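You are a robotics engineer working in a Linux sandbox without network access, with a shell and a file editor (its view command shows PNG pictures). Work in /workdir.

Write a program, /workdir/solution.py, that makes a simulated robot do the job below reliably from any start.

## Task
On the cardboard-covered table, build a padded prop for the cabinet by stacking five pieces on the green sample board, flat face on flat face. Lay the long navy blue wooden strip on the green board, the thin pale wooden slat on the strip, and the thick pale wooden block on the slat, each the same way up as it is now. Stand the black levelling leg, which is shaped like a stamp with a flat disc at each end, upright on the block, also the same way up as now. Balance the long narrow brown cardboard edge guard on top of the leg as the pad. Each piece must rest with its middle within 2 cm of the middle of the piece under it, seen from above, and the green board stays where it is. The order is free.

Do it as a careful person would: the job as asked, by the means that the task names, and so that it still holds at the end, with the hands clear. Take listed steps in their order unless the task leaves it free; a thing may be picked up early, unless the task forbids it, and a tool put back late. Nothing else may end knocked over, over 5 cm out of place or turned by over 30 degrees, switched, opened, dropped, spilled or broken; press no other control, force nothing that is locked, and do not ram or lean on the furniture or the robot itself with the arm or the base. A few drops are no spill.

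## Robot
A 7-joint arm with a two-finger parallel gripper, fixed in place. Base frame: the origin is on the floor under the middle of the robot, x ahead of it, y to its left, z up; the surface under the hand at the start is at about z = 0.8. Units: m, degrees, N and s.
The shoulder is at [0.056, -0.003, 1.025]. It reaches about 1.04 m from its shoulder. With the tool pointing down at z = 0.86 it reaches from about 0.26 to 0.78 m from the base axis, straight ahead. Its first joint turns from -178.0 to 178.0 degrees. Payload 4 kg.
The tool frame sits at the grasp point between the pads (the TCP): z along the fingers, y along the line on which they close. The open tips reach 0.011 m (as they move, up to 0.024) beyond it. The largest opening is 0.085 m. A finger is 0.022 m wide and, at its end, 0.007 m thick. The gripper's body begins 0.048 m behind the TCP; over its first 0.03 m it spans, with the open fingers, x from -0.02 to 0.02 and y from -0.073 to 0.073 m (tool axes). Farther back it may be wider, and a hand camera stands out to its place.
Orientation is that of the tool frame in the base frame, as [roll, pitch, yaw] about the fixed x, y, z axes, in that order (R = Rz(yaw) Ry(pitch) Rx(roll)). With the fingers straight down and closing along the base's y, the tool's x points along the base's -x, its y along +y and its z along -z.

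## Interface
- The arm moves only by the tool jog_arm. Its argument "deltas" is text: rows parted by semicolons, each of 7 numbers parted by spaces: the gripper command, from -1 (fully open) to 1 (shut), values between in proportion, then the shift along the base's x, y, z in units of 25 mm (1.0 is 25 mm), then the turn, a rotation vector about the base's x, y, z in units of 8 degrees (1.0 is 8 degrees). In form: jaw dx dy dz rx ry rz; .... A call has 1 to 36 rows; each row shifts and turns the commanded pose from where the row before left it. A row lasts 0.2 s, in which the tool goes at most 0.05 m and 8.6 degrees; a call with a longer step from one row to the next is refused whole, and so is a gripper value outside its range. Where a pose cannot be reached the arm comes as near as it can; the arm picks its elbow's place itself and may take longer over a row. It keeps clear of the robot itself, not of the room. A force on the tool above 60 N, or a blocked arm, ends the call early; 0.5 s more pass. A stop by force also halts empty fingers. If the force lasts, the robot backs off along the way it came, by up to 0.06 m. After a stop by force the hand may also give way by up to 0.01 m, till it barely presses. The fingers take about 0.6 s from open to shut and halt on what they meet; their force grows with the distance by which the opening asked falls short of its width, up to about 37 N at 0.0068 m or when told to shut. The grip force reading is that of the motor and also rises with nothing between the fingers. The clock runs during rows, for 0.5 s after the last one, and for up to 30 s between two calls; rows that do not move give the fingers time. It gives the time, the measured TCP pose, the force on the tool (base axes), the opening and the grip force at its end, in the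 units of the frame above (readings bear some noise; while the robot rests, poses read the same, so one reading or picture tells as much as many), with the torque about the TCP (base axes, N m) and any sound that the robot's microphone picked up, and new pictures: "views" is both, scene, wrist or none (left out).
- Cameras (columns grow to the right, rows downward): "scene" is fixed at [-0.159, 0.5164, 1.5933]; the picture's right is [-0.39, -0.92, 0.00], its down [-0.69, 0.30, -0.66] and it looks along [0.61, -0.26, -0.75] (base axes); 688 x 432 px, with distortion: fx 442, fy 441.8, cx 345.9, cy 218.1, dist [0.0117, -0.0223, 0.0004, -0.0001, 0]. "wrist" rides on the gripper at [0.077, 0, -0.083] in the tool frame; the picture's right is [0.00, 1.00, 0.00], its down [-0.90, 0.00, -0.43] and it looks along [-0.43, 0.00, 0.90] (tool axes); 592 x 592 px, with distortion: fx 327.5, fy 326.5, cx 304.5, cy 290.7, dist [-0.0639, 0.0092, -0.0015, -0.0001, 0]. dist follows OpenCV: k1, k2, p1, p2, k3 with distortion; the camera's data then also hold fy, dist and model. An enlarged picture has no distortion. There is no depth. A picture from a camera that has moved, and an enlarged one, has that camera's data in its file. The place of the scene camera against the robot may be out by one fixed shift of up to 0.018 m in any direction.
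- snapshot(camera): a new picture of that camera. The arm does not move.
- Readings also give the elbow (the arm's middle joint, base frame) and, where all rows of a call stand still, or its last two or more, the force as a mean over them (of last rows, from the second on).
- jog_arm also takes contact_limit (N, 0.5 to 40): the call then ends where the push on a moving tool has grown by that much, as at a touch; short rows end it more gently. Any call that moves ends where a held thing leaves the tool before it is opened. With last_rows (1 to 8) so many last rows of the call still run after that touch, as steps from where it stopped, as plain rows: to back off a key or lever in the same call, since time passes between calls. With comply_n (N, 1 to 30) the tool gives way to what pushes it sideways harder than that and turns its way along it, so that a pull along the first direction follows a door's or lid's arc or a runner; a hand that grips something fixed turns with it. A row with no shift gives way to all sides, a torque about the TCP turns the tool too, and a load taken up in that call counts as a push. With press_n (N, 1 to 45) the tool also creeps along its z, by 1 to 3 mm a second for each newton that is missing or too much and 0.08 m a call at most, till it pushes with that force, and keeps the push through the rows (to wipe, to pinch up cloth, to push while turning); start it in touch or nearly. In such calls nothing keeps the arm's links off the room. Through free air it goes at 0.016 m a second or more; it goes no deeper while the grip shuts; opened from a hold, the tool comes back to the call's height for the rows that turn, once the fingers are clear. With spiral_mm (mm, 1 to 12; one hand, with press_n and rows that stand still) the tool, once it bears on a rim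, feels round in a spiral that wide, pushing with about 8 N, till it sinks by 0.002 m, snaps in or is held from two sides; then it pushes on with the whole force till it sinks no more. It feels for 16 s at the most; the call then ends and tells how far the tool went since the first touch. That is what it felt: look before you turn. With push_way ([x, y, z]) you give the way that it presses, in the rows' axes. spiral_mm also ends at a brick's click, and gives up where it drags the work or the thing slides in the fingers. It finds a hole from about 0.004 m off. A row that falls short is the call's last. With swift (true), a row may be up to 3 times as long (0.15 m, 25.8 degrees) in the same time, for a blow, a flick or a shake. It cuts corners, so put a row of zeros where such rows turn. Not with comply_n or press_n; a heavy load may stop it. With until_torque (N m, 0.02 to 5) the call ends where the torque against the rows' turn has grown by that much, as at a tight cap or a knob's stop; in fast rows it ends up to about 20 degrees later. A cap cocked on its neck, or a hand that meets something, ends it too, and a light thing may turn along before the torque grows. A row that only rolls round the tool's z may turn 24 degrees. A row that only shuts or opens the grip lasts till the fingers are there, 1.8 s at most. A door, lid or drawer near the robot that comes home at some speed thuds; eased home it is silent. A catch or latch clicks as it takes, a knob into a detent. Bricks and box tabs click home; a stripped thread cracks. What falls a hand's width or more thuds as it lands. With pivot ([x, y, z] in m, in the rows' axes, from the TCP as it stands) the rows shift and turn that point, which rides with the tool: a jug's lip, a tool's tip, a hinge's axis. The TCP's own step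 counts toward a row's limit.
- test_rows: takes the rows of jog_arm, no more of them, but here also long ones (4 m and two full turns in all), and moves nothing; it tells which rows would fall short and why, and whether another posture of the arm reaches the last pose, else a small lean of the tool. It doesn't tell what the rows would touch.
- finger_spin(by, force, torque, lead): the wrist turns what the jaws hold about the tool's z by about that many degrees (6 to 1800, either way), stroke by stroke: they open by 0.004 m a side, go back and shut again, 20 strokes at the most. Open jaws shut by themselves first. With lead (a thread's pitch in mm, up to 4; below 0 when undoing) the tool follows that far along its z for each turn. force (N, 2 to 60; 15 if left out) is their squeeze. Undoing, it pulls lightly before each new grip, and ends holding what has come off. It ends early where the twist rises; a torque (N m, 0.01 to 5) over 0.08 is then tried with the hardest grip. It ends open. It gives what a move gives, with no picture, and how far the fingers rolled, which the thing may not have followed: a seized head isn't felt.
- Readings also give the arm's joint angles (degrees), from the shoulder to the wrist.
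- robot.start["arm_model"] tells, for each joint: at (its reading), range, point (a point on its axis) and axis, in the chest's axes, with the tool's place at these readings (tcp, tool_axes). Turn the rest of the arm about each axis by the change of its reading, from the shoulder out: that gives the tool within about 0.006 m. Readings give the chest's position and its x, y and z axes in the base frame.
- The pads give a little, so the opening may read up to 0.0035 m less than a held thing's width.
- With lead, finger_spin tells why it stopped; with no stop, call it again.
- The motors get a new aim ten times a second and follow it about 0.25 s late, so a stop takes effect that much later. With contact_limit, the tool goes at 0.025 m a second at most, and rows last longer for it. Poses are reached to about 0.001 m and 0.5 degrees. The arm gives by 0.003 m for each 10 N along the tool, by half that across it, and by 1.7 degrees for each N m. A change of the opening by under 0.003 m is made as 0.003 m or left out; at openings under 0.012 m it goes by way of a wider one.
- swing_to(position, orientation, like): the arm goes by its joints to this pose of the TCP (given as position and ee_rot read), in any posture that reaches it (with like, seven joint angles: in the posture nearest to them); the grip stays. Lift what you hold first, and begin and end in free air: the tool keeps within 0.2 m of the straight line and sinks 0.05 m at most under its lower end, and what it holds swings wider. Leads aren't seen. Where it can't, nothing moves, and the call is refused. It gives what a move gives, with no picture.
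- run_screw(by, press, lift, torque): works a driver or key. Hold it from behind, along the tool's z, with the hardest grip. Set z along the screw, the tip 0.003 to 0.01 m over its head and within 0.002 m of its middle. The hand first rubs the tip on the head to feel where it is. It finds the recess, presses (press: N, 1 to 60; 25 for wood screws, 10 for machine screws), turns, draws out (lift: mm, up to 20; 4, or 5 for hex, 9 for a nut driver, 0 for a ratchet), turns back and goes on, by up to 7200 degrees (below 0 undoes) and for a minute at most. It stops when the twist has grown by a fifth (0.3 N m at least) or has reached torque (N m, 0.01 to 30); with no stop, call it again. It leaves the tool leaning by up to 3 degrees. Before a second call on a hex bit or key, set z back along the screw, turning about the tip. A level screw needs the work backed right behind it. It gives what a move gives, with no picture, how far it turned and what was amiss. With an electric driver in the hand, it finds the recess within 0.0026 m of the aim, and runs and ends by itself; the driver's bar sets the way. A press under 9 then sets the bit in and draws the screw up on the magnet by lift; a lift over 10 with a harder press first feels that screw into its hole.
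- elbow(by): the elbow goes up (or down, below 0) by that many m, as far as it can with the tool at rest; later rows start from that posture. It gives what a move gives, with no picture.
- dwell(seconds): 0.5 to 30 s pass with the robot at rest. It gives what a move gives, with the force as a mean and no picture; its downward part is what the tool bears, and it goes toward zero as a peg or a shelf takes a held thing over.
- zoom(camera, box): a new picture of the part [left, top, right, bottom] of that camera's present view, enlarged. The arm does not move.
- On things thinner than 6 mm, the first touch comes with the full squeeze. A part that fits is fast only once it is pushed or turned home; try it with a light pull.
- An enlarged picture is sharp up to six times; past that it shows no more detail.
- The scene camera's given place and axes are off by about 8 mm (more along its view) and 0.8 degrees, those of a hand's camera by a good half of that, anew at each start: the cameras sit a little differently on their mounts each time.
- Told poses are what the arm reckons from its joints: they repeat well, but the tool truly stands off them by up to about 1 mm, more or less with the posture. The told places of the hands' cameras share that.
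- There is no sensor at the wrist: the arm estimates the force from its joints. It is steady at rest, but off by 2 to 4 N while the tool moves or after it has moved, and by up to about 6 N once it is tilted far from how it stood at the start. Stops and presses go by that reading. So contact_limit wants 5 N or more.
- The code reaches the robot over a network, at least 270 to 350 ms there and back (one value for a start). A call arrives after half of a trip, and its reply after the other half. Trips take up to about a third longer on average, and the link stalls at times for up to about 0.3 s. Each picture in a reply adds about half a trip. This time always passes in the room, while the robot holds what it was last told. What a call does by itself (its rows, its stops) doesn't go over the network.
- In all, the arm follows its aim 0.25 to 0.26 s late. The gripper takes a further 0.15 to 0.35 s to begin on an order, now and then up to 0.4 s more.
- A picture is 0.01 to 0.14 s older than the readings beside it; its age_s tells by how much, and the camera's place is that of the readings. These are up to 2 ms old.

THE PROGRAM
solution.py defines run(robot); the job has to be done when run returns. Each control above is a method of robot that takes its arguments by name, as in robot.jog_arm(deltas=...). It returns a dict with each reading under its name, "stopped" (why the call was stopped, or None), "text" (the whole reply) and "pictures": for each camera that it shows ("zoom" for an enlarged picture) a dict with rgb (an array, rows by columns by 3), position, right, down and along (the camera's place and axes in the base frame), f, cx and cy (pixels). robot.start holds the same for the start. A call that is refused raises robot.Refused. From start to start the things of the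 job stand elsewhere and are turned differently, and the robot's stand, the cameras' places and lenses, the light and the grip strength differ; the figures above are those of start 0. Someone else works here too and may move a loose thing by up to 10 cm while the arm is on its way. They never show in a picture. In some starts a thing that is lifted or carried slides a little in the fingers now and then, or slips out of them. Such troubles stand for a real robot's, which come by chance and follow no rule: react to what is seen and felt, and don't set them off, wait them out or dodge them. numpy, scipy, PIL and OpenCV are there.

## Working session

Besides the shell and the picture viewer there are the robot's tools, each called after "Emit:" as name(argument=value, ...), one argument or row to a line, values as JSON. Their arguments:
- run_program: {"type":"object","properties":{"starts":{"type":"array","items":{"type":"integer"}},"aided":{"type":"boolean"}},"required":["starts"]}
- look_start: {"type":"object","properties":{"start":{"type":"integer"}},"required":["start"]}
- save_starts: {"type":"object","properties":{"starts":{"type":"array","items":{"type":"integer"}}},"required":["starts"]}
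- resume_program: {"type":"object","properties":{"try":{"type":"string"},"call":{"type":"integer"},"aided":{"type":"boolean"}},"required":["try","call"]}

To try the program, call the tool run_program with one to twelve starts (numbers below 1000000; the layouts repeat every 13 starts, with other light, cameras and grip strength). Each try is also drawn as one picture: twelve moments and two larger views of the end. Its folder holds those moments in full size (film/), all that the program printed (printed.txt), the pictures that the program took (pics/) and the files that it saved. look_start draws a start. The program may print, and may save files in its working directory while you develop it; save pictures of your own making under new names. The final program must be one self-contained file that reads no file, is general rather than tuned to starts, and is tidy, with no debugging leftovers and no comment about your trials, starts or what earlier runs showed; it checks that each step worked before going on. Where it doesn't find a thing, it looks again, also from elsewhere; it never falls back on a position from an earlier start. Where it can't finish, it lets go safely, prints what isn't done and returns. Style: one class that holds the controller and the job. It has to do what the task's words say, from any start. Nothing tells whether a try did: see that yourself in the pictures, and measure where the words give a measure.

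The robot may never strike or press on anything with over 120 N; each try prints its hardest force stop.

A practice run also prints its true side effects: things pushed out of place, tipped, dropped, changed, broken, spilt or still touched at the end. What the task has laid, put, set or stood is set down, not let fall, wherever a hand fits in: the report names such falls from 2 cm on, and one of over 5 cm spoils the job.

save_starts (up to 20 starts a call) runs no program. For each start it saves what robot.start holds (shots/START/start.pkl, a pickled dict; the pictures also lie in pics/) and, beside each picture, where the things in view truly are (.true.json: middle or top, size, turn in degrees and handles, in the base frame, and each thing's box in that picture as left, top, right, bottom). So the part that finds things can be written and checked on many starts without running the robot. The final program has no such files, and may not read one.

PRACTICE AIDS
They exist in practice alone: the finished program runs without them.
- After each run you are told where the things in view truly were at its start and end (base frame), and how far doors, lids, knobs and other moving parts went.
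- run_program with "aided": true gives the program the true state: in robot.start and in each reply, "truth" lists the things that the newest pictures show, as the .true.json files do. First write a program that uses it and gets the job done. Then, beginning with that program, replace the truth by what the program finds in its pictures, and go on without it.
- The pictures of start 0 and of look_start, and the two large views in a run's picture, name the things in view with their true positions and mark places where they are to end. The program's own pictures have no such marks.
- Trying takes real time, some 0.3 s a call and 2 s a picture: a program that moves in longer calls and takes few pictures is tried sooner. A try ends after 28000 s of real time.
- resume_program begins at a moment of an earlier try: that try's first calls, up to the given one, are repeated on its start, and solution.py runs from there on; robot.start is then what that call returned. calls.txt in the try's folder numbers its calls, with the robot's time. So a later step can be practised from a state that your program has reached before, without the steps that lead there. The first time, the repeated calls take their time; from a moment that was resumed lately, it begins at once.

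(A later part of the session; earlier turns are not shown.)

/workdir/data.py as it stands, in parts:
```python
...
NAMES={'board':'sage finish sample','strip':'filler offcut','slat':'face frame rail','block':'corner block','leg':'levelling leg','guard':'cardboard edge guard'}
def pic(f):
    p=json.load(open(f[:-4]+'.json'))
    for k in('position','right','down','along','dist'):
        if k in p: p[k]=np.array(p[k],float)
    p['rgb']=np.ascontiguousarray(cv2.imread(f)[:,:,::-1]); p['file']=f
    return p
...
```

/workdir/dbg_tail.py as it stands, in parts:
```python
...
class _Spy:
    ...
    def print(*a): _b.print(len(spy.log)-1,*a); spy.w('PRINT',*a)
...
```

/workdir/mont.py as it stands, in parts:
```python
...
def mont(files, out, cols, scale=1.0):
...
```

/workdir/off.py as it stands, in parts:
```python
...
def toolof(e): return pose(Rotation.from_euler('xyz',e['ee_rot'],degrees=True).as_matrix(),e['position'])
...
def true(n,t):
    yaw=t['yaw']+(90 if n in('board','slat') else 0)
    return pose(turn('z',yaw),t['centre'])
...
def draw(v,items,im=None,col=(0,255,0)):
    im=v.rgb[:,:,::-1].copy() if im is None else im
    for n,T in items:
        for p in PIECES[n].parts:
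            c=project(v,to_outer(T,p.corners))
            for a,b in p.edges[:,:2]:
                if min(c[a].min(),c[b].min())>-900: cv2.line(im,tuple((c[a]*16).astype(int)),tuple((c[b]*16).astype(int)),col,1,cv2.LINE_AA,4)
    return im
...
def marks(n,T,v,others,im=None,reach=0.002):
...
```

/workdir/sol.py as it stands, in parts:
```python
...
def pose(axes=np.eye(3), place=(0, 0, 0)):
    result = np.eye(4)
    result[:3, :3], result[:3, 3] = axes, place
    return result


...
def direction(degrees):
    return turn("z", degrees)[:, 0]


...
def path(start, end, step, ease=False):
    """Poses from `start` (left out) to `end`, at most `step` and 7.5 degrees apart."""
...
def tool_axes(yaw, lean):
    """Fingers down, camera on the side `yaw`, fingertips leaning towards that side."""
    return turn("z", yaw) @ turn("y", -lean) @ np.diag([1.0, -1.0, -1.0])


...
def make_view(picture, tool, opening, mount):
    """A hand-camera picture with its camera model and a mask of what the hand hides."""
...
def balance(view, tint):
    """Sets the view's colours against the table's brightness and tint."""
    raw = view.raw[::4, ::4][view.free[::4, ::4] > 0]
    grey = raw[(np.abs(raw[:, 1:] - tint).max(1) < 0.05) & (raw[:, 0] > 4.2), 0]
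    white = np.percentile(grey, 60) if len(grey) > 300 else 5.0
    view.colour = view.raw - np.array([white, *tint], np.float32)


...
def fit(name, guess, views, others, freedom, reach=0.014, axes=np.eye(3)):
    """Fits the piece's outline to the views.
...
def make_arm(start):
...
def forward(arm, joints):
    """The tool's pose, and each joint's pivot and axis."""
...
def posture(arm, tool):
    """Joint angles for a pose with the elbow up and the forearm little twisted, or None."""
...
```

```bash
cd /workdir && cat runs/009_start3/printed.txt; sed -n '/PLAN/,$p' runs/009_start3/trace.txt | cut -c1-210 | head -150
```

```text
park block
75 Looking again: the leg is not where it was.
113 The prop is built.
calls 114 real 1055 gaps [11, 1, 1, 7, 1]
PLAN strip: block(r0.51 yaw-66 lean0 > r0.44 yaw-120 lean-0 z0.801 up0.05 c0.0/0.8)
16 pick/swing 73.2 [0.4988, 0.1687, 1.1406] [180.0, -0.1, -44.9] J [21, 22, 0, 62, 0, 96, -66] F [-2.3, -2.3, 0.2] 0.0851 0.0  
17 pick/set_opening 74.8 [0.4989, 0.1689, 1.1396] [180.0, -0.1, -44.9] J [21, 22, 0, 62, 0, 96, -66] F [-2.1, -2.2, 0.1] 0.07 0.1  
18 pick/move 77.4 [0.5372, 0.1824, 0.9485] [180.0, -0.1, -44.9] J [21, 32, 0, 81, 0, 67, -66] F [-3.5, 1.7, 1.7] 0.07 0.1  PIC
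      fit block v1 m0.98/1.00 s27/27 at [0.5371 0.1838 0.8295] tilt 0.2 moved [-0.9  0.4 -0.3] err [ 0.1 -0.2 -0.5] 0
19 pick/move 79.2 [0.5376, 0.1839, 0.8882] [180.0, -0.1, -44.9] J [21, 36, 0, 87, 0, 58, -66] F [-0.8, 0.8, 2.2] 0.0703 0.0  PIC
      fit block v1 m0.98/0.99 s25/25 at [0.5366 0.1838 0.8293] tilt 0.2 moved [-0.5 -0.  -0.2] err [-0.4 -0.2 -0.7] 0
20 pick/move 80.6 [0.5363, 0.1839, 0.8884] [180.0, -0.1, -44.9] J [21, 36, 0, 87, 0, 58, -66] F [0.1, 0.4, 0.8] 0.07 0.1  
21 pick 83.8 [0.5361, 0.1842, 0.847] [-179.7, -0.3, -44.9] J [22, 39, 1, 90, 0, 51, -66] F [-0.8, 0.1, 0.9] 0.07 0.1  
22 pick/set_opening 86.1 [0.5361, 0.1843, 0.8472] [-179.7, -0.3, -44.9] J [22, 39, 1, 90, 0, 51, -66] F [-0.8, -0.1, 1.1] 0.0441 22.7  PIC
      fit block v1 m0.92/0.97 s23/23 at [0.5363 0.184  0.8292] tilt 0.5 moved [-0.4  0.1 -0.1] err [-0.7  0.  -0.8] 0
23 carry/move 87.7 [0.5363, 0.1843, 0.8991] [-179.7, -0.3, -44.9] J [22, 35, 1, 86, 0, 58, -66] F [-1.5, 1.1, -0.8] 0.0441 22.4  
24 carry/move 91.1 [0.2831, 0.3793, 0.8996] [-179.8, 0.3, -60.2] J [61, 27, 2, 101, -2, 52, -118] F [0.0, -0.3, -1.8] 0.0441 22.9  PIC
      fit block v1 m0.98/1.00 s23/23 at [0.2831 0.3791 0.8816] tilt 0.2 moved [ 0.1 -0.1  0.1] err [-0.9  0.1 -0.4] 1
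25 set_down/move 92.5 [0.2829, 0.3791, 0.8731] [-179.8, 0.2, -60.7] J [61, 29, 3, 103, -2, 48, -118] F [0.0, 1.0, 0.4] 0.0441 23.1  
26 set_down 97.7 [0.2841, 0.3798, 0.8474] [-179.8, 0.1, -60.2] J [61, 32, 3, 104, -2, 44, -118] F [-1.3, 0.4, 3.0] 0.0441 22.7 stopped in row 22: the force on the tool changed by as much as was asked; the comma
27 set_down/let_go/set_opening 99.5 [0.2841, 0.3798, 0.8475] [-179.8, 0.1, -60.2] J [61, 32, 3, 104, -2, 44, -118] F [-1.4, 0.3, 2.2] 0.0703 0.0  
28 move 101.3 [0.2841, 0.3788, 0.9475] [-179.8, 0.1, -60.2] J [62, 23, 3, 96, -1, 60, -118] F [0.0, 1.6, 0.4] 0.0703 0.0  PIC
      fit block v1 m0.98/1.00 s28/28 at [0.2848 0.3791 0.8295] tilt 0.0 moved [ 1.4  0.  -1.3] err [-0.2 -0.9 -0.5] 0
PLAN strip: strip(r0.63 yaw-80 lean0 > r0.45 yaw3 lean0 z0.811 up0.05 c0.0/0.6)
29 pick/swing/rise 104.2 [0.2836, 0.3785, 1.1396] [179.9, 0.0, -60.2] J [62, 18, 4, 68, -1, 94, -118] F [-1.8, 0.6, 0.1] 0.0703 0.0  
30 pick/swing 107.2 [0.4451, 0.27, 1.1405] [-180.0, 0.2, -45.0] J [36, 22, 2, 62, -1, 96, -79] F [-0.1, 0.4, -0.1] 0.0703 0.1  
31 pick/set_opening 108.6 [0.4448, 0.2702, 1.1404] [-180.0, 0.2, -45.0] J [36, 22, 2, 62, -1, 96, -79] F [-0.2, 0.5, -0.1] 0.0851 0.2  
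32 pick/move 111.9 [0.5753, 0.362, 0.9164] [-179.9, -0.1, -44.9] J [35, 50, 1, 53, -1, 77, -80] F [-0.8, 0.4, 0.6] 0.0851 0.1  PIC
      fit strip v1 m0.98/1.00 s29/29 at [0.574  0.3619 0.8093] tilt 0.1 moved [-1.7 -0.2  0.9] err [-0.  -0.1  0.3] 0
33 pick/move 113.7 [0.5734, 0.3624, 0.857] [-179.9, -0.1, -44.9] J [36, 53, 1, 58, -1, 69, -80] F [-0.4, 1.6, 0.2] 0.0851 0.1  PIC
      fit strip v1 m0.90/0.91 s24/25 at [0.5741 0.3618 0.8094] tilt 0.2 moved [ 0.1 -0.1  0.1] err [ 0.1 -0.2  0.4] 0
34 pick/move 115.1 [0.5742, 0.3611, 0.8572] [-179.9, -0.1, -45.4] J [36, 53, 1, 58, -1, 69, -80] F [-1.2, 1.9, 0.5] 0.0851 0.0  
35 pick 118.1 [0.5744, 0.3619, 0.818] [-179.9, -0.1, -44.9] J [36, 55, 1, 61, -1, 64, -79] F [-0.6, 0.2, 0.2] 0.0851 0.0  
36 pick/set_opening 120.3 [0.5746, 0.3619, 0.8175] [-179.9, -0.2, -44.9] J [36, 55, 1, 61, -1, 64, -79] F [-0.6, 0.6, -0.1] 0.0759 23.1  PIC
      fit strip v1 m0.70/0.63 s18/22 at [0.5742 0.3623 0.8094] tilt 0.3 moved [-0.2  0.2  0. ] err [ 0.2 -0.7 -0.6] 0
37 carry/move 122.2 [0.5739, 0.3624, 0.8791] [-179.9, -0.2, -44.9] J [36, 52, 2, 57, -1, 72, -79] F [0.1, 0.5, -0.5] 0.0759 22.9  
38 carry/move 123.6 [0.5624, 0.3518, 0.8787] [-179.9, -0.1, -37.5] J [35, 49, 0, 62, 0, 69, -73] F [-1.1, -0.2, -1.3] 0.0759 22.9  PIC
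      fit strip v1 m0.66/0.61 s18/22 at [0.5619 0.3517 0.8706] tilt 0.5 moved [-0.  -0.4 -0. ] err [-0.1 -0.3 -0.4] 0
      fit board v1 m0.95/1.00 s9/9 at [0.4265 0.2497 0.8052] tilt 0.1 moved [-11.2  -3.5   0. ] err [-9.5 -4.3 -0.8] 0
39 carry/move 127.8 [0.438, 0.254, 0.8792] [-179.9, 0.1, 36.5] J [19, 32, -22, 98, 14, 52, -10] F [-0.2, 0.4, -0.1] 0.0759 23.2  PIC
      fit strip v1 m0.69/0.71 s20/22 at [0.4382 0.253  0.8711] tilt 0.3 moved [ 0.3 -0.5  0. ] err [ 0.2 -1.   0.1] 0
40 set_down/move 129.4 [0.4259, 0.2502, 0.8535] [179.8, -0.3, 36.5] J [20, 33, -21, 103, 16, 46, -12] F [0.6, -1.4, 1.7] 0.0759 22.9  
41 set_down 134.1 [0.4263, 0.2509, 0.8294] [-179.9, -0.2, 37.0] J [21, 36, -20, 104, 17, 43, -12] F [-0.9, 0.1, 1.2] 0.0759 22.1 stopped in row 19: the force on the tool changed by as much as was asked; the com
42 set_down/let_go/set_opening 135.6 [0.4264, 0.2509, 0.8293] [180.0, -0.2, 37.0] J [21, 36, -20, 104, 17, 43, -12] F [-0.5, -0.1, 1.5] 0.0851 0.0  
43 move 137.4 [0.4259, 0.2506, 0.9297] [-179.8, -0.1, 36.9] J [18, 27, -23, 97, 12, 59, -8] F [1.2, 1.2, 0.2] 0.0851 0.2  PIC
      fit strip v1 m0.98/1.00 s29/29 at [0.4267 0.2501 0.8208] tilt 0.0 moved [0.2 0.4 0. ] err [ 0.7 -0.9 -0.2] 0
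PLAN slat: slat(r0.54 yaw-120 lean-0 > r0.44 yaw3 lean0 z0.830 up0.07 c0.0/0.7)
44 pick/swing/rise 140.3 [0.4265, 0.2506, 1.1399] [-179.8, -0.2, 36.9] J [19, 20, -24, 67, 8, 95, -4] F [-0.7, 0.3, -0.4] 0.0851 0.0  
45 pick/swing 147.1 [0.1768, 0.455, 1.14] [180.0, -0.2, -44.8] J [74, 22, -2, 62, 1, 96, -121] F [0.2, 0.0, 0.2] 0.0851 0.2  
46 pick/set_opening 148.3 [0.1769, 0.4548, 1.1403] [180.0, -0.2, -44.8] J [74, 22, -2, 62, 1, 96, -121] F [0.2, 0.1, 0.2] 0.0851 0.0  
47 pick/move 151.1 [0.1957, 0.5268, 0.9215] [-179.9, 0.1, -44.8] J [75, 38, 0, 76, 0, 66, -120] F [-3.2, -0.2, 0.6] 0.0851 0.0  PIC
      fit slat v1 m0.98/1.00 s31/31 at [0.1944 0.5264 0.8092] tilt 0.1 moved [-0.9 -0.  -0. ] err [ 0.4 -0.6  0.2] 90
48 pick/move 153.0 [0.1949, 0.5265, 0.8621] [179.7, 0.4, -44.8] J [75, 42, 0, 81, 0, 58, -120] F [-0.6, 0.6, 1.5] 0.0851 0.1  PIC
      fit slat v1 m0.95/0.99 s27/28 at [0.1945 0.5261 0.8096] tilt 0.1 moved [ 0.  -0.4  0.5] err [ 0.5 -0.9  0.6] 90
49 pick/move 154.4 [0.1936, 0.5264, 0.8625] [-179.9, 0.1, -45.6] J [76, 41, 0, 81, 0, 57, -121] F [-1.0, 0.3, 1.5] 0.0851 0.1  
50 pick 157.7 [0.1948, 0.5265, 0.823] [-179.9, 0.0, -45.1] J [76, 44, 0, 83, 0, 52, -120] F [-1.6, 1.6, 1.0] 0.0851 0.1  
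51 pick/set_opening 160.1 [0.1953, 0.5265, 0.8231] [-180.0, 0.1, -45.1] J [76, 44, 0, 83, 0, 52, -120] F [-1.3, 1.4, 0.7] 0.0598 22.5  PIC
      fit slat v1 m0.96/0.99 s25/25 at [0.1948 0.5268 0.8094] tilt 0.1 moved [-0.3  0.1 -0.3] err [-0.2 -0.2 -0.6] 90
52 carry/move 162.1 [0.1951, 0.5257, 0.928] [-180.0, 0.1, -45.1] J [76, 37, 1, 76, -1, 67, -120] F [-1.1, 1.4, -1.7] 0.0598 23.0  
53 carry/move 166.6 [0.4273, 0.251, 0.9282] [179.9, 0.1, 37.1] J [23, 26, -16, 97, 8, 58, -5] F [-1.7, 0.6, -1.8] 0.0598 22.8  PIC
      fit slat v1 m0.98/1.00 s25/25 at [0.4273 0.2499 0.9146] tilt 0.2 moved [ 0.4 -0.6  0.1] err [ 0.3 -1.1 -0.4] 90
      fit strip v1 m0.97/1.00 s15/15 at [0.4268 0.2502 0.821 ] tilt 0.1 moved [0.1 0.1 0.2] err [ 0.8 -0.8 -0. ] 0
54 set_down/move 168.2 [0.4271, 0.2511, 0.8783] [179.9, 0.1, 37.1] J [23, 31, -17, 101, 11, 50, -7] F [-1.9, 0.6, -0.8] 0.0598 22.6  
55 set_down 173.0 [0.4268, 0.2514, 0.8538] [179.9, 0.1, 37.1] J [24, 33, -16, 102, 12, 46, -8] F [-0.7, 1.9, 2.1] 0.0598 22.8 stopped in row 20: the force on the tool changed by as much as was asked; the comman
56 set_down/let_go/set_opening 174.6 [0.4268, 0.2514, 0.8538] [179.9, 0.1, 37.1] J [24, 33, -16, 102, 12, 46, -8] F [-0.7, 1.9, 1.8] 0.0851 0.1  
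57 move 176.4 [0.4265, 0.2523, 0.9537] [179.9, 0.0, 37.1] J [22, 25, -18, 94, 8, 62, -5] F [-0.6, 1.6, 1.0] 0.0851 0.0  PIC
      fit slat v1 m0.92/0.98 s29/31 at [0.4272 0.2507 0.8407] tilt 0.0 moved [0.4 0.4 0.7] err [ 0.2 -0.3  0.7] 90
PLAN block: block(r0.44 yaw60 lean-0 > r0.44 yaw3 lean-0 z0.850 up0.03 c0.0/0.5)
58 pick/swing/rise 179.0 [0.4272, 0.2513, 1.1394] [-179.8, 0.3, 37.0] J [22, 20, -18, 66, 6, 95, -2] F [-0.5, 0.0, 0.3] 0.0851 0.0  
59 pick/swing 183.2 [0.285, 0.3788, 1.1397] [179.9, 0.3, 119.3] J [58, 18, -2, 68, 1, 94, 59] F [-2.0, 0.9, 0.3] 0.0851 0.0  
60 pick/set_opening 184.8 [0.285, 0.3788, 1.1397] [179.9, 0.3, 119.9] J [58, 18, -2, 68, 1, 94, 60] F [-1.9, 0.9, 0.5] 0.0703 0.1  
61 pick/move 187.4 [0.2849, 0.3799, 0.9485] [179.9, -0.1, 119.4] J [57, 23, -3, 96, 1, 61, 59] F [-0.6, 1.5, 0.1] 0.0703 0.1  PIC
      fit block v1 m0.98/1.00 s28/28 at [0.2855 0.3786 0.8291] tilt 0.0 moved [ 0.7 -0.6 -0.4] err [ 0.5 -1.4 -0.9] 0
62 pick/move 189.2 [0.2854, 0.3782, 0.8873] [-179.6, -0.3, 119.9] J [56, 28, -3, 101, 2, 51, 60] F [0.6, 0.0, 2.0] 0.0703 0.2  PIC
      fit block v1 m0.98/1.00 s26/26 at [0.2859 0.3786 0.8288] tilt 0.0 moved [ 0.4  0.1 -0.3] err [ 0.9 -1.4 -1.2] 0
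63 pick/move 190.7 [0.2864, 0.3789, 0.8879] [179.9, -0.1, 119.9] J [57, 28, -3, 101, 2, 50, 59] F [0.0, 0.6, 0.8] 0.0703 0.1  
64 pick 193.9 [0.286, 0.3784, 0.8466] [179.9, -0.1, 119.9] J [57, 32, -3, 104, 2, 44, 59] F [-0.3, 1.2, 0.9] 0.0703 0.1  
65 pick/set_opening 196.0 [0.2865, 0.3785, 0.847] [179.9, 0.2, 119.9] J [57, 32, -3, 104, 3, 44, 58] F [-0.7, 1.2, 1.1] 0.0441 22.8  PIC
      fit block v1 m0.98/1.00 s23/23 at [0.2869 0.3791 0.8293] tilt 0.2 moved [0.6 0.2 0.5] err [ 0.9 -0.9 -0.7] 0
66 carry/move 198.1 [0.2857, 0.379, 0.9285] [-180.0, 0.2, 119.9] J [57, 25, -3, 98, 2, 58, 59] F [-1.3, 2.0, -0.7] 0.0441 23.3  
67 carry/move 202.5 [0.4272, 0.2505, 0.9285] [179.8, 0.4, 37.4] J [48, 26, 20, 97, -10, 59, 12] F [-0.7, 0.3, 1.1] 0.0441 22.6  PIC
      fit block v1 m0.98/1.00 s23/23 at [0.4284 0.2501 0.9107] tilt 0.1 moved [ 0.5 -0.  -0.1] err [-0.6 -1.9 -0.3] 0
      fit slat v1 m0.97/1.00 s15/15 at [0.4273 0.2506 0.8409] tilt 0.0 moved [ 0.1 -0.1  0.2] err [ 0.3 -0.4  0.9] 90
68 set_down/move 204.0 [0.4259, 0.2503, 0.9231] [179.8, 0.5, 37.4] J [48, 26, 20, 98, -10, 58, 12] F [-0.7, 0.5, 0.7] 0.0441 22.9  
69 set_down 209.4 [0.4259, 0.2514, 0.8971] [179.8, 0.4, 37.4] J [47, 28, 19, 100, -10, 54, 13] F [-1.5, 0.4, 1.7] 0.0441 23.5 stopped in row 23: the force on the tool changed by as much as was asked; the comman
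70 set_down/let_go/set_opening 211.0 [0.426, 0.2515, 0.8971] [179.8, 0.4, 36.9] J [47, 28, 19, 100, -11, 54, 12] F [-1.1, 0.6, 1.4] 0.0703 0.0  
71 move 212.8 [0.4261, 0.2525, 0.9968] [179.8, 0.3, 36.9] J [48, 22, 19, 90, -7, 70, 9] F [-0.4, 1.4, -0.4] 0.0703 0.1  PIC
      fit block v1 m0.91/0.95 s27/28 at [0.4281 0.2519 0.8802] tilt 0.0 moved [ 0.8  1.3 -0.3] err [ 1.1 -1.1  0.2] 0
PLAN leg: leg(r0.79 yaw-3 lean66 > r0.44 yaw-65 lean66 z0.910 up0.03 c0.0/0.5)
72 pick/swing/rise 215.4 [0.4258, 0.2526, 1.1401] [179.8, 0.3, 37.0] J [47, 18, 19, 68, -6, 95, 8] F [-1.1, 0.2, -0.3] 0.0703 0.0  
73 pick/swing 222.0 [0.3636, 0.4592, 1.1306] [-179.5, -65.9, 52.7] J [60, 2, 1, 124, -26, -14, 22] F [-2.0, 0.6, 0.0] 0.0703 0.1  
74 pick/set_opening 223.6 [0.3632, 0.4588, 1.1302] [179.9, -66.2, 53.2] J [60, 2, 0, 125, -26, -15, 22] F [-1.8, 1.4, 0.4] 0.0851 0.2  
75 pick/move 226.7 [0.4389, 0.5842, 0.9125] [179.8, -66.2, 53.3] J [56, 44, -5, 113, -10, -44, 8] F [-1.8, 0.6, 0.2] 0.0851 0.1  PIC
      fit leg v1 m0.00/0.00 s0/21 at [0.4975 0.6617 0.8544] tilt 0.1 moved [0. 0. 0.] err [ 65.5 -39.3   1.4] 4
PRINT Looking again: the leg is not where it was.
76 withdraw 229.2 [0.4008, 0.5333, 0.941] [179.8, -66.2, 53.3] J [57, 37, -5, 125, -12, -48, 8] F [-2.0, 1.8, 0.6] 0.0851 0.0  
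77 take_stock/tour/swing/rise 231.7 [0.3554, 0.4637, 1.1304] [179.9, -66.2, 53.2] J [62, 2, 0, 125, -32, -15, 27] F [-1.6, 1.3, -0.3] 0.0851 0.0  
REFUSED take_stock/tour/swing it found no way there; nothing moved
78 take_stock/tour/swing/move 238.6 [0.1728, 0.4869, 1.1891] [-179.9, -30.9, 56.7] J [30, 31, -97, 81, -121, -87, 118] F [-0.1, 2.0, 0.6] 0.0851 0.1  
79 take_stock/tour 240.0 [0.1726, 0.488, 1.1906] [179.7, -30.6, 57.4] J [30, 31, -97, 80, -121, -88, 119] F [0.6, 1.5, 0.5] 0.0851 0.1  PIC
80 take_stock/tour 242.5 [0.3323, 0.4186, 1.1901] [-179.6, -30.7, 56.9] J [2, 39, -110, 83, -120, -86, 136] F [-2.8, 0.9, 0.4] 0.0851 0.0  PIC
81 take_stock/tour 245.1 [0.4588, 0.3011, 1.1901] [179.9, -31.0, 57.2] J [-17, 50, -120, 81, -117, -91, 154] F [-0.5, 0.4, 0.7] 0.0851 0.0  PIC
      fit block v3 m0.66/0.71 s55/73 at [0.4232 0.2583 0.8807] tilt 0.0 moved [-4.9  6.4  0.5] err [-3.8  5.3  0.7] 0
      fit leg v3 m0.02/0.04 s2/84 at [0.5002 0.6492 0.8543] tilt 0.1 moved [  2.7 -12.5  -0.1] err [ 80.2 -54.8   3.3] 0
      fit slat v3 m0.99/1.00 s49/49 at [0.4281 0.2519 0.841 ] tilt 0.0 moved [0.8 1.3 0.1] err [ 1.1 -0.1  1. ] 90
      fit strip v3 m0.80/0.88 s94/95 at [0.427  0.2521 0.821 ] tilt 0.1 moved [0.2 1.9 0. ] err [ 0.   1.1 -0. ] 0
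      fit guard v3 m0.95/0.99 s48/49 at [0.4004 0.5055 0.813 ] tilt 0.1 moved [-0.2  0.2  1.2] err [ 1.4 -0.5  0. ] 0
      fit board v3 m0.69/0.82 s13/18 at [0.4374 0.2538 0.8053] tilt 0.1 moved [10.9  4.1  0.1] err [ 1.4 -0.2 -0.7] 0
      fit leg v3 m0.02/0.04 s2/84 at [0.5003 0.6493 0.8542] tilt 0.1 moved [  2.8 -12.4  -0.2] err [ 80.3 -54.7   3.2] 0
      fit leg v3 m0.78/0.86 s72/85 at [0.4209 0.7037 0.8507] tilt 0.1 moved [-0.8  0.2 -3.1] err [ 0.9 -0.3 -0.3] 0
      fit leg v3 m0.30/0.40 s5/10 at [0.704  0.0449 0.8539] tilt 0.0 moved [2.3 1.5 0.1] err [ 284.  -659.1    2.9] 0
      fit leg v3 m0.34/0.38 s6/14 at [0.6842 0.077  0.854 ] tilt 0.0 moved [-1.5 -2.5  0.2] err [ 264.2 -627.     3. ] 0
      fit leg v3 m0.23/0.45 s3/13 at [0.7014 0.0485 0.8362] tilt 93.6 moved [-0.4  5.   0.3] err [ 281.4 -655.5  -14.8] 0
      fit leg v3 m0.16/0.19 s10/51 at [0.022  0.2569 0.8359] tilt 93.6 moved [ 4.3  9.4 -0. ] err [-398.  -447.1  -15.1] 0
      fit leg v3 m0.12/0.15 s7/44 at [0.197  0.1309 0.8357] tilt 93.6 moved [-4.7 -0.6 -0.2] err [-223.  -573.1  -15.3] 0
      fit leg v3 m0.06/0.07 s6/100 at [0.4779 0.6599 0.8569] tilt 18.9 moved [-19.6  -1.9   2.5] err [ 57.9 -44.1   5.9] 0
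      fit leg v3 m0.81/0.87 s73/85 at [0.421 0.704 0.85 ] tilt 0.4 moved [-0.7  0.5 -3.8] err [ 1. -0. -1.] 0
      fit leg v3 m0.40/0.52 s7/17 at [0.7052 0.0477 0.8509] tilt 17.2 moved [ 3.5  4.2 -2.9] err [ 285.2 -656.3   -0.1] 0
      fit leg v3 m0.35/0.36 s5/12 at [0.682  0.0822 0.8524] tilt 6.7 moved [-3.7  2.7 -1.4] err [ 262.  -621.8    1.4] 0
      fit leg v3 m0.42/0.53 s6/13 at [0.6971 0.0563 0.8436] tilt 87.2 moved [-4.6 12.8  7.7] err [ 277.1 -647.7   -7.4] 0
      fit leg v3 m0.12/0.16 s8/56 at [0.0268 0.2666 0.837 ] tilt 93.4 moved [ 9.1 19.1  1.1] err [-393.2 -437.4  -14. ] 0
      fit leg v3 m0.14/0.18 s8/47 at [0.196  0.1257 0.8293] tilt 88.7 moved [-5.8 -5.8 -6.6] err [-224.  -578.3  -21.7] 0
PLAN leg: leg(r0.79 yaw57 lean66 > r0.45 yaw92 lean66 z0.911 up0.03 c1.7/3.6)
82 pick/swing 265.6 [0.3137, 0.4874, 1.1301] [178.8, -65.8, 120.1] J [31, 26, -1, 93, -69, 76, 116] F [-0.3, 0.4, -1.3] 0.0851 0.0  
83 pick/set_opening 266.9 [0.314, 0.4874, 1.13] [178.8, -65.8, 120.0] J [31, 26, -1, 93, -69, 76, 116] F [-0.3, 0.3, -1.2] 0.0851 0.0  
84 pick/move 270.3 [0.4676, 0.6196, 0.9089] [178.7, -66.3, 120.5] J [34, 67, -1, 53, -70, 74, 117] F [-1.1, -0.3, -1.3] 0.0851 0.1  PIC
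      fit leg v1 m0.55/0.81 s12/21 at [0.4209 0.7034 0.8504] tilt 0.4 moved [-0.1 -0.6  0.4] err [ 0.9 -0.6 -0.6] 0
85 pick/move 271.9 [0.4498, 0.6502, 0.8926] [179.5, -65.9, 119.6] J [37, 69, 0, 52, -72, 71, 116] F [-1.1, 1.4, -1.1] 0.0851 0.0  PIC
      fit leg v1 m0.62/0.71 s14/22 at [0.4233 0.701  0.8516] tilt 0.3 moved [ 2.4 -2.4  1.2] err [ 3.3 -3.   0.6] 0
86 pick/move 273.3 [0.4528, 0.6488, 0.8951] [179.4, -65.9, 119.7] J [37, 69, 0, 51, -72, 72, 116] F [0.3, 0.1, -0.7] 0.0851 0.0  PIC
      fit leg v1 m0.66/0.72 s18/22 at [0.4245 0.7001 0.8526] tilt 0.3 moved [ 1.2 -0.9  1. ] err [ 4.5 -3.9  1.6] 0
87 pick/move 274.7 [0.4533, 0.6473, 0.8949] [179.1, -66.3, 120.0] J [37, 69, 0, 51, -72, 72, 116] F [0.5, -1.5, -0.4] 0.0851 0.1  
88 pick 278.7 [0.426, 0.6955, 0.8713] [179.5, -65.9, 119.7] J [41, 72, -1, 47, -73, 68, 114] F [1.0, -0.3, -0.9] 0.0851 0.1  
89 pick/set_opening 281.3 [0.4262, 0.6953, 0.8714] [179.4, -65.9, 119.7] J [41, 72, -1, 47, -73, 68, 114] F [1.1, -0.4, -0.9] 0.036 22.7  PIC
      fit leg v1 m0.46/0.67 s6/12 at [0.4239 0.6998 0.8542] tilt 1.1 moved [0.1 0.  1.6] err [ 2.9 -5.2  3.2] 0
90 carry/move 283.7 [0.4263, 0.6952, 1.0106] [179.4, -65.9, 119.7] J [42, 62, 1, 44, -70, 73, 100] F [1.1, -1.3, -0.3] 0.036 22.5  
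91 carry/move 288.2 [0.4261, 0.2534, 1.0103] [179.4, -66.8, 126.7] J [6, 44, 6, 86, -53, 101, 141] F [0.8, 0.5, -1.0] 0.036 22.4  PIC
      fit leg v1 m0.88/0.97 s10/10 at [0.4204 0.262  0.9897] tilt 1.5 moved [-2.8  4.3 -3.4] err [ 1.4 -1.  -0.3] 1
92 set_down/move 289.6 [0.4293, 0.251, 1.0074] [-179.8, -65.5, 126.6] J [6, 44, 6, 84, -52, 101, 141] F [-0.2, -0.9, -0.8] 0.036 23.3  
93 set_down 294.5 [0.4284, 0.2501, 0.9815] [179.3, -65.3, 127.4] J [6, 46, 5, 86, -51, 98, 144] F [0.7, 2.4, 0.6] 0.036 22.5 stopped in row 21: the force on the tool changed by as much as was asked; the command
94 set_down/let_go/set_opening 296.5 [0.4283, 0.2498, 0.9811] [179.9, -65.1, 126.4] J [6, 45, 6, 86, -51, 98, 144] F [0.2, 1.5, -0.7] 0.0847 0.1  
95 move 298.4 [0.4821, 0.1771, 1.0232] [179.9, -65.1, 126.4] J [-6, 48, -2, 70, -45, 108, 135] F [-1.2, 0.2, -1.8] 0.0847 0.1  PIC
      fit leg v1 m0.98/1.00 s21/21 at [0.4229 0.2578 0.9606] tilt 0.1 moved [-0.3 -0.4 -1.1] err [ 0.9 -0.2 -0.4] 0
PLAN guard: guard(r0.60 yaw48 lean24 > r0.44 yaw63 lean24 z1.012 up0.03 c0.7/0.8)
96 pick/swing/rise 300.6 [0.4818, 0.1769, 1.1306] [179.9, -65.0, 126.4] J [-13, 44, -18, 61, -43, 113, 118] F [0.5, 0.7, -1.3] 0.0847 0.0  
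97 pick/swing 305.1 [0.326, 0.3876, 1.1401] [-180.0, -0.1, 103.0] J [54, 22, -2, 62, 0, 96, 47] F [-0.2, 0.6, -0.3] 0.0847 0.0  
98 pick/set_opening 306.9 [0.3261, 0.3875, 1.1401] [-180.0, -0.1, 103.0] J [54, 22, -2, 62, 0, 96, 47] F [-0.1, 0.6, -0.3] 0.0539 0.1  
99 pick/move 310.0 [0.4114, 0.4587, 0.9212] [-179.9, -24.0, 103.2] J [36, 36, -10, 87, -21, 48, 73] F [0.0, 0.9, -0.9] 0.0539 0.1  PIC
      fit guard v1 m0.95/1.00 s10/10 at [0.3999 0.5047 0.8125] tilt 0.1 moved [-0.5 -0.8 -0.5] err [ 0.9 -1.3 -0.5] 0
100 pick/move 311.8 [0.4048, 0.4821, 0.8654] [180.0, -23.8, 102.9] J [38, 41, -10, 88, -21, 40, 73] F [-0.6, 0.2, -0.3] 0.0539 0.1  PIC
      fit guard v1 m0.89/0.99 s4/4 at [0.4001 0.5039 0.8132] tilt 0.1 moved [ 0.2 -0.8  0.6] err [ 1.1 -2.1  0.2] 0
101 pick/move 313.2 [0.4063, 0.4805, 0.8673] [180.0, -23.8, 102.9] J [38, 41, -10, 88, -21, 41, 73] F [-0.7, 1.1, -0.9] 0.0539 0.0  
102 pick 316.4 [0.4014, 0.4975, 0.8297] [180.0, -23.8, 102.9] J [39, 45, -11, 88, -21, 36, 73] F [-1.4, 0.9, 0.7] 0.0539 0.0  
103 pick/set_opening 318.0 [0.4013, 0.4973, 0.8299] [180.0, -23.8, 102.9] J [39, 45, -11, 88, -21, 36, 73] F [-1.5, 0.5, 0.9] 0.0276 22.6  PIC
```

```bash
cd /workdir && cat mont.py off.py data.py t6.py; python3 -c "
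from mont import mont
r='runs/009_start5/pics/'
mont([r+'085_wrist.png',r+'089_wrist.png',r+'091_wrist.png',r+'097_wrist.png'],'v/a.png',2,1.0)"; cat runs/009_start5/calls.txt | sed -n '78,100p' | cut -c1-200
```

```text
import sys, cv2, numpy as np
def mont(files, out, cols, scale=1.0):
    ims=[cv2.imread(f) if isinstance(f,str) else f for f in files]
    ims=[cv2.resize(i,None,fx=scale,fy=scale,interpolation=cv2.INTER_AREA if scale<1 else cv2.INTER_CUBIC) for i in ims]
    h=max(i.shape[0] for i in ims); w=max(i.shape[1] for i in ims)
    rows=(len(ims)+cols-1)//cols
    M=np.zeros((rows*h,cols*w,3),np.uint8)
    for k,i in enumerate(ims):
        M[k//cols*h:k//cols*h+i.shape[0],k%cols*w:k%cols*w+i.shape[1]]=i
    cv2.imwrite(out,M)
if __name__=='__main__':
    mont(sys.argv[4:],sys.argv[1],int(sys.argv[2]),float(sys.argv[3]))
import data,prep,pickle,os,numpy as np,cv2
from sol import *
np.set_printoptions(precision=4,suppress=True,linewidth=200)
RUNS=prep.RUNS
def toolof(e): return pose(Rotation.from_euler('xyz',e['ee_rot'],degrees=True).as_matrix(),e['position'])
def raw(e,m=np.eye(4)): return make_view(data.pic(e['wf']),toolof(e),e['grip_width'],m)
CAL=pickle.load(open('cal2.pkl','rb')) if os.path.exists('cal2.pkl') else {}
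def view(d,e):
    m,z,t=CAL[d]; v=raw(e,m); balance(v,t); return v
def true(n,t):
    yaw=t['yaw']+(90 if n in('board','slat') else 0)
    return pose(turn('z',yaw),t['centre'])
def flat(n,t): return t is not None and abs(t['tilt']-(90 if n=='slat' else 0))<2
def draw(v,items,im=None,col=(0,255,0)):
    im=v.rgb[:,:,::-1].copy() if im is None else im
    for n,T in items:
        for p in PIECES[n].parts:
            c=project(v,to_outer(T,p.corners))
            for a,b in p.edges[:,:2]:
                if min(c[a].min(),c[b].min())>-900: cv2.line(im,tuple((c[a]*16).astype(int)),tuple((c[b]*16).astype(int)),col,1,cv2.LINE_AA,4)
    return im
if __name__=='__main__':
    for d in RUNS:
        V=[raw(e) for e in data.run(d) if e['tag']=='survey']
        m,z=calibrate(V,0.8); t=table_tint(V); CAL[d]=(m,z,t); print(d,m[:3,3]*1000,np.degrees(rotation_vector(m[:3,:3])),z,t)
    CAL['runs/006_start5']=CAL['runs/005_start5']
    pickle.dump(CAL,open('cal2.pkl','wb'))
def marks(n,T,v,others,im=None,reach=0.002):
    im=cv2.convertScaleAbs(v.rgb[:,:,::-1],alpha=1.4) if im is None else im
    p,nr=outline(n,T,v,others)
    if len(p):
        o,px=find_edges(n,v,p,nr,reach)
        for u,oo,q in zip(project(v,p),o,px):
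            cv2.circle(im,tuple(np.round(u).astype(int)),2,(0,0,255) if np.isnan(oo) else (0,255,0) if abs(oo)<2*(0.0004+0.6*q) else (0,255,255),-1)
    return im
import json,glob,cv2,numpy as np,os
NAMES={'board':'sage finish sample','strip':'filler offcut','slat':'face frame rail','block':'corner block','leg':'levelling leg','guard':'cardboard edge guard'}
def pic(f):
    p=json.load(open(f[:-4]+'.json'))
    for k in('position','right','down','along','dist'):
        if k in p: p[k]=np.array(p[k],float)
    p['rgb']=np.ascontiguousarray(cv2.imread(f)[:,:,::-1]); p['file']=f
    return p
def run(d):
    """log entries that have wrist pictures, with running truth"""
    log=json.load(open(d+'/log.json')); fs=sorted(glob.glob(d+'/pics/*_wrist.png')); out=[]; T={}
    pos=[np.array(json.load(open(f[:-4]+'.json'))['position']) for f in fs]
    from scipy.spatial.transform import Rotation as Rot
    k=0
    tags=('start','survey','over','hover','near','grip','lift ','carry','low','release','away','final','look')
    for e in log:
        for t in e.get('truth',[]): T[t['name']]=t
        if 'position' not in e or k>=len(fs): continue
        if 'cams' in e:
            if 'wrist' not in e['cams']: continue
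        elif not e['tag'].startswith(tags): continue
        R=Rot.from_euler('xyz',e['ee_rot'],degrees=True).as_matrix()
        if np.linalg.norm(np.array(e['position'])+R@[0.077,0,-0.083]-pos[k])>0.004: continue
        e=dict(e); e['wf']=fs[k]; sf=fs[k].replace('wrist','scene'); e['sf']=sf if os.path.exists(sf) else None
        e['T']={n:T.get(v) for n,v in NAMES.items()}; out.append(e); k+=1
    assert k==len(fs),(d,k,len(fs))
    return out
from off import *
import time,sys
class R:
    class Refused(Exception): pass
def job(s):
    d=RUNS[s]; r=R(); r.start=pickle.load(open(f'shots/{s}/start.pkl','rb')); j=PropBuilder(r)
    L=[e for e in data.run(d) if e['tag']=='survey']; V=[view(d,e) for e in L]
    j.mount,j.level,j.tint=CAL[d]; j.bearing=35; j.review(V); j.require_all()
    j.bearing=j.bearing_of(np.mean([f[:3,3] for f in j.at.values()],0))[0]; j.room=map_room(V,j.level,j.at)
    return j
def desc(j,n,p):
    a=j.at[n]@p.pick.grip; b=p.target@p.pick.grip
    f=lambda t:f'r{j.bearing_of(t[:3,3])[1]:.2f} yaw{wrap(heading(t[:3,1])+90-j.bearing_of(t[:3,3])[0]):.0f} lean{np.degrees(np.arcsin(t[2,0])):.0f}'
    return f'{n}({f(a)} > {f(b)} z{bottom(n,p.target):.2f} up{p.height-max(a[2,3],b[2,3]):.2f} c{p.pick.cost:.1f}/{p.cost:.1f})'
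def play(j,log=print):
    for k in range(10):
        n=j.next_piece()
        if n is None: return True
        t=time.time(); m,p=j.choose_step(n)
        if p is None: log('   NO PLAN',n,m,round(time.time()-t,1)); return False
        log('  ',desc(j,m,p),round(time.time()-t,1),'s'); j.at[m]=p.target
if __name__=='__main__':
    for s in map(int,sys.argv[1:]):
        print('layout',s); play(job(s))
78 224.6 s jog_arm
79 226.1 s jog_arm
80 228.3 s jog_arm
81 229.6 s jog_arm
82 232.2 s jog_arm
83 234.1 s jog_arm
84 236.6 s jog_arm
85 239.7 s jog_arm
86 247.1 s jog_arm
87 248.6 s jog_arm
88 251.0 s jog_arm
89 253.5 s jog_arm
90 260.0 s jog_arm
```

View /workdir/v/a.png

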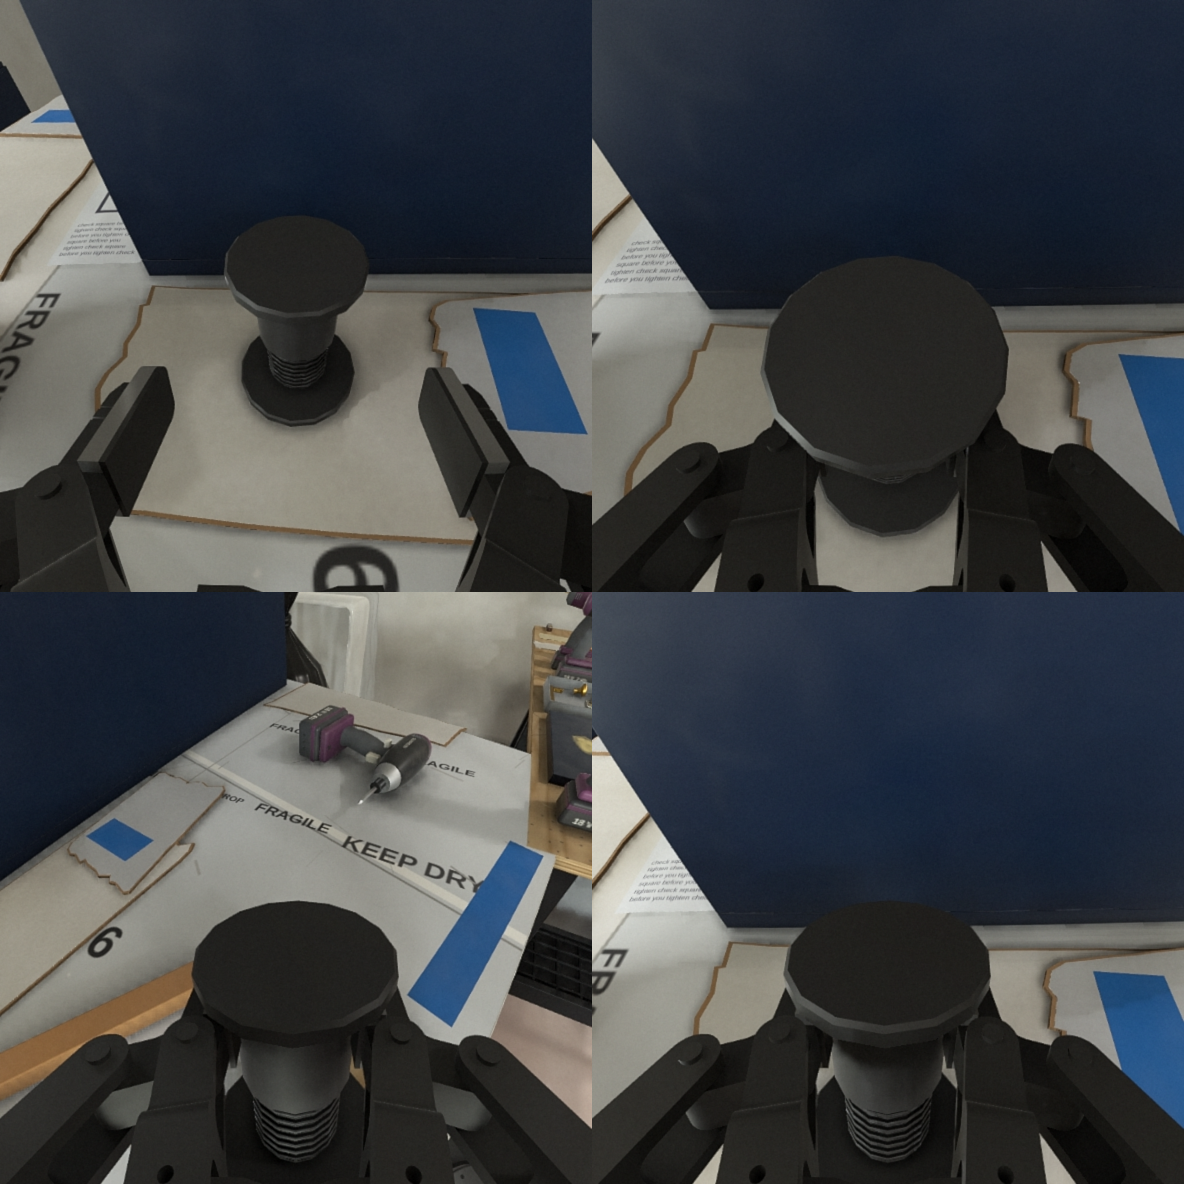

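```bash
cd /workdir && grep -c REFUSED runs/009_start*/trace.txt; cat > lg.py <<'EOF'
"""Helpers for runs made with the logging wrapper."""
import json,glob,pickle,numpy as np,cv2,data
from sol import *
import sol
from off import draw,marks,true,toolof
np.set_printoptions(precision=4,suppress=True,linewidth=200)
def load(d):
    log=json.load(open(d+'/log.json')); fs=sorted(glob.glob(d+'/pics/*_wrist.png')); k=0; T={}
    for e in log:
        for t in e.get('truth',[]): T[t['name']]=t
        e['T']={n:T.get(v) for n,v in data.NAMES.items()}
        if 'wrist' in e['cams']: e['wf']=fs[k]; k+=1
    assert k==len(fs),(k,len(fs))
    return log,pickle.load(open(d+'/cal.pkl','rb'))
def view(e,cal):
    v=make_view(data.pic(e['wf']),toolof(e),e['grip_width'],cal[0]); balance(v,cal[2]); return v
def arm(s): return make_arm(pickle.load(open(f'shots/{s}/start.pkl','rb')))
EOF
cat > /tmp/a.py <<'EOF'
import sys; sys.path.insert(0,'/workdir')
from lg import *
for s,a,b in((5,85,86),(3,77,78)):
    L,cal=load(f'runs/009_start{s}'); A=arm(s)
    q0=np.radians(L[a]['joint angles']); T=toolof(L[b]); q1=posture(A,T); print(np.degrees(q0),np.degrees(q1))
    p0=toolof(L[a])[:3,3]; p1=T[:3,3]
    for u in np.linspace(0,1,6):
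        p=forward(A,q0+u*(q1-q0))[0][:3,3]; print(p, np.linalg.norm(p-(p0+u*(p1-p0))).round(3))
L,cal=load('runs/009_start3')
e=L[38]; v=view(e,cal); T=true('board',e['T']['board']); S=true('strip',e['T']['strip'])
f=fit('board',T,[v],{'strip':S},(0.05,0.05,0.0015,0.4,0.4,20)); print(f)
im=marks('board',T,v,{'strip':S}); im=draw(v,[('board',f.frame)],im)
from mont import mont
mont([im,view(L[100],cal).rgb[:,:,::-1].copy()],'v/a.png',2)
EOF
python3 /tmp/a.py; grep -B1 REFUSED runs/009_start*/trace.txt | cut -c1-180
```

```text
runs/009_start1/trace.txt:0
runs/009_start10/trace.txt:0
runs/009_start11/trace.txt:0
runs/009_start12/trace.txt:0
runs/009_start2/trace.txt:0
runs/009_start3/trace.txt:1
runs/009_start4/trace.txt:0
runs/009_start5/trace.txt:2
runs/009_start6/trace.txt:0
runs/009_start7/trace.txt:0
runs/009_start8/trace.txt:0
runs/009_start9/trace.txt:0
[ 41.9   2.1  -8.2 122.1 -33.2  -9.   30. ] [ 73.5929  -0.7693   0.      82.2961   5.5038  86.5719 -23.9011]
[0.432  0.4049 1.1303] 0.0
[0.355  0.4606 1.1332] 0.074
[0.2842 0.4737 1.1358] 0.107
[0.2325 0.4521 1.1425] 0.102
[0.2033 0.4063 1.1593] 0.064
[0.1912 0.3457 1.1902] 0.0
[ 62.    2.4   0.1 124.8 -31.8 -15.3  27.4] [ 85.5789   5.5231   0.      82.4533  15.7677  65.1714 -32.0854]
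[0.3548 0.4638 1.1301] 0.001
[0.2809 0.5191 1.1359] 0.064
[0.2195 0.5401 1.1394] 0.093
[0.1812 0.536  1.1454] 0.089
[0.1676 0.5163 1.1603] 0.056
[0.1728 0.4869 1.1891] 0.0
namespace(frame=array([[-0.808 ,  0.5892,  0.    ,  0.4271],
       [-0.5892, -0.808 , -0.    ,  0.25  ],
       [-0.    , -0.    ,  1.    ,  0.806 ],
       [ 0.    ,  0.    ,  0.    ,  1.    ]]), overall=np.float64(1.0), match=np.float64(0.947768364981702), support=np.float64(9.072742645809159), visible=np.float64(9.072742645809159))
runs/009_start3/trace.txt-77 take_stock/tour/swing/rise 231.7 [0.3554, 0.4637, 1.1304] [179.9, -66.2, 53.2] J [62, 2, 0, 125, -32, -15, 27] F [-1.6, 1.3, -0.3] 0.0851 0.0  
runs/009_start3/trace.txt:REFUSED take_stock/tour/swing it found no way there; nothing moved
--
runs/009_start5/trace.txt-85 take_stock/tour/swing/rise 239.7 [0.4319, 0.4051, 1.1303] [-178.6, -63.4, 43.1] J [42, 2, -8, 122, -33, -9, 30] F [0.0, -2.6, 1.3] 0.0847 0.0  
runs/009_start5/trace.txt:REFUSED take_stock/tour/swing it found no way there; nothing moved
--
runs/009_start5/trace.txt-      fit leg v3 m0.14/0.32 s5/36 at [-0.0621  0.1592  0.8392] tilt 86.8 moved [-4.1 -8.4  2.6] err [-662.1 -385.8  -15.8] 0
runs/009_start5/trace.txt:REFUSED take_stock/sweep/tour/swing it found no way there; nothing moved
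```

View /workdir/v/a.png

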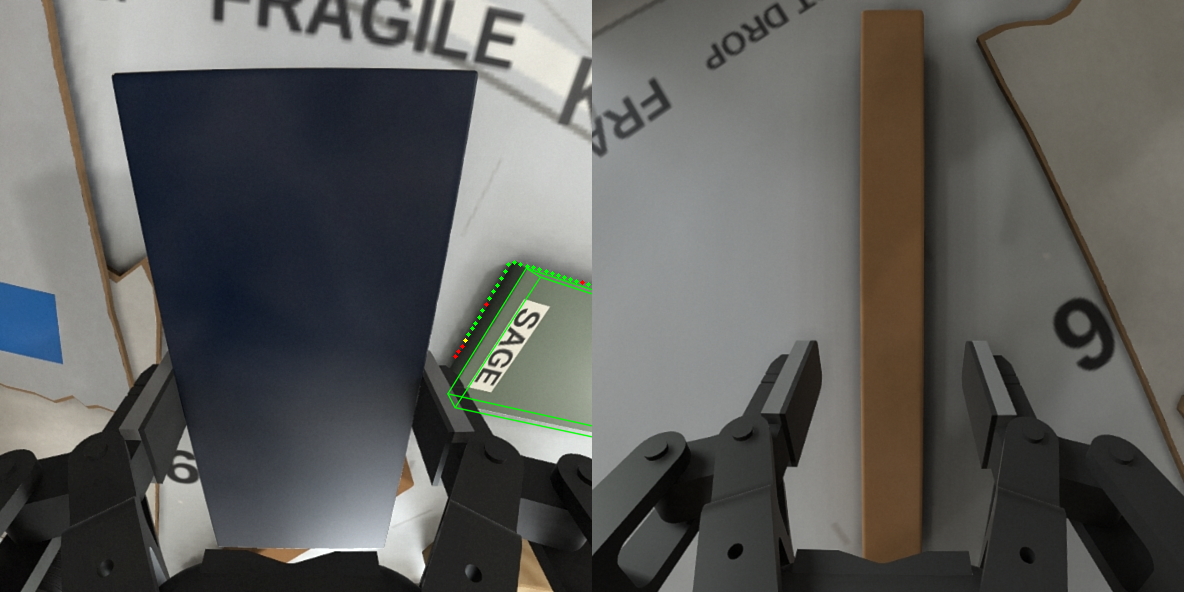

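```bash
cd /workdir && cat > probe.py <<'EOF'

def run(robot):
    import pickle
    r0=robot.start
    A=pickle.loads(ARM); A=SimpleNamespace(**A)
    def T(r): return pose(Rotation.from_euler("xyz", r["ee_rot"], degrees=True).as_matrix(), r["position"])
    T0=T(r0); q0=r0["joint angles"]
    def go(t,like):
        k=dict(position=t[:3,3].tolist(),orientation=Rotation.from_matrix(t[:3,:3]).as_euler("xyz",True).tolist())
        if like is not None: k['like']=[float(x) for x in like]
        try:
            r=robot.swing_to(**k); return [round(x) for x in r['joint angles']]
        except robot.Refused as e: return None
    def polar(b,r,h): return np.r_[A.pivots[0,:2]+r*direction(b)[:2],h]
    for b,r,h,yaw,lean in [(69,0.37,1.19,-20,13),(69,0.42,1.19,-20,13),(69,0.47,1.14,-20,13),(49,0.47,1.14,0,0),(49,0.37,1.19,0,13),(69,0.5,1.19,-20,31),(29,0.5,1.19,20,31),(49,0.5,1.19,0,31),(49,0.42,1.18,150,-5),(69,0.37,1.13,-20,13)]:
        t=pose(tool_axes(b+yaw,lean),polar(b,r,h)); q=np.degrees(posture(A,t))
        a=go(t,q); print((b,r,h,yaw,lean),q.round(),'->',a)
        if a is None:
            a=go(t,None); print('    no like ->',a)
        if a is not None: print('    back',go(T0,q0))
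EOF
python3 - <<'EOF'
import sys; sys.path.insert(0,'/workdir')
from lg import *
import pickle
A=arm(5)
src=open('/workdir/sol.py').read()+"\nARM="+repr(pickle.dumps({k:v.tolist() for k,v in vars(A).items()},0))+"\n"+open('/workdir/probe.py').read().replace("A=SimpleNamespace(**A)","A=SimpleNamespace(**{k:np.array(v) for k,v in A.items()})")
open('/workdir/solution.py','w').write(src)
EOF
```

```text
(no output)
```

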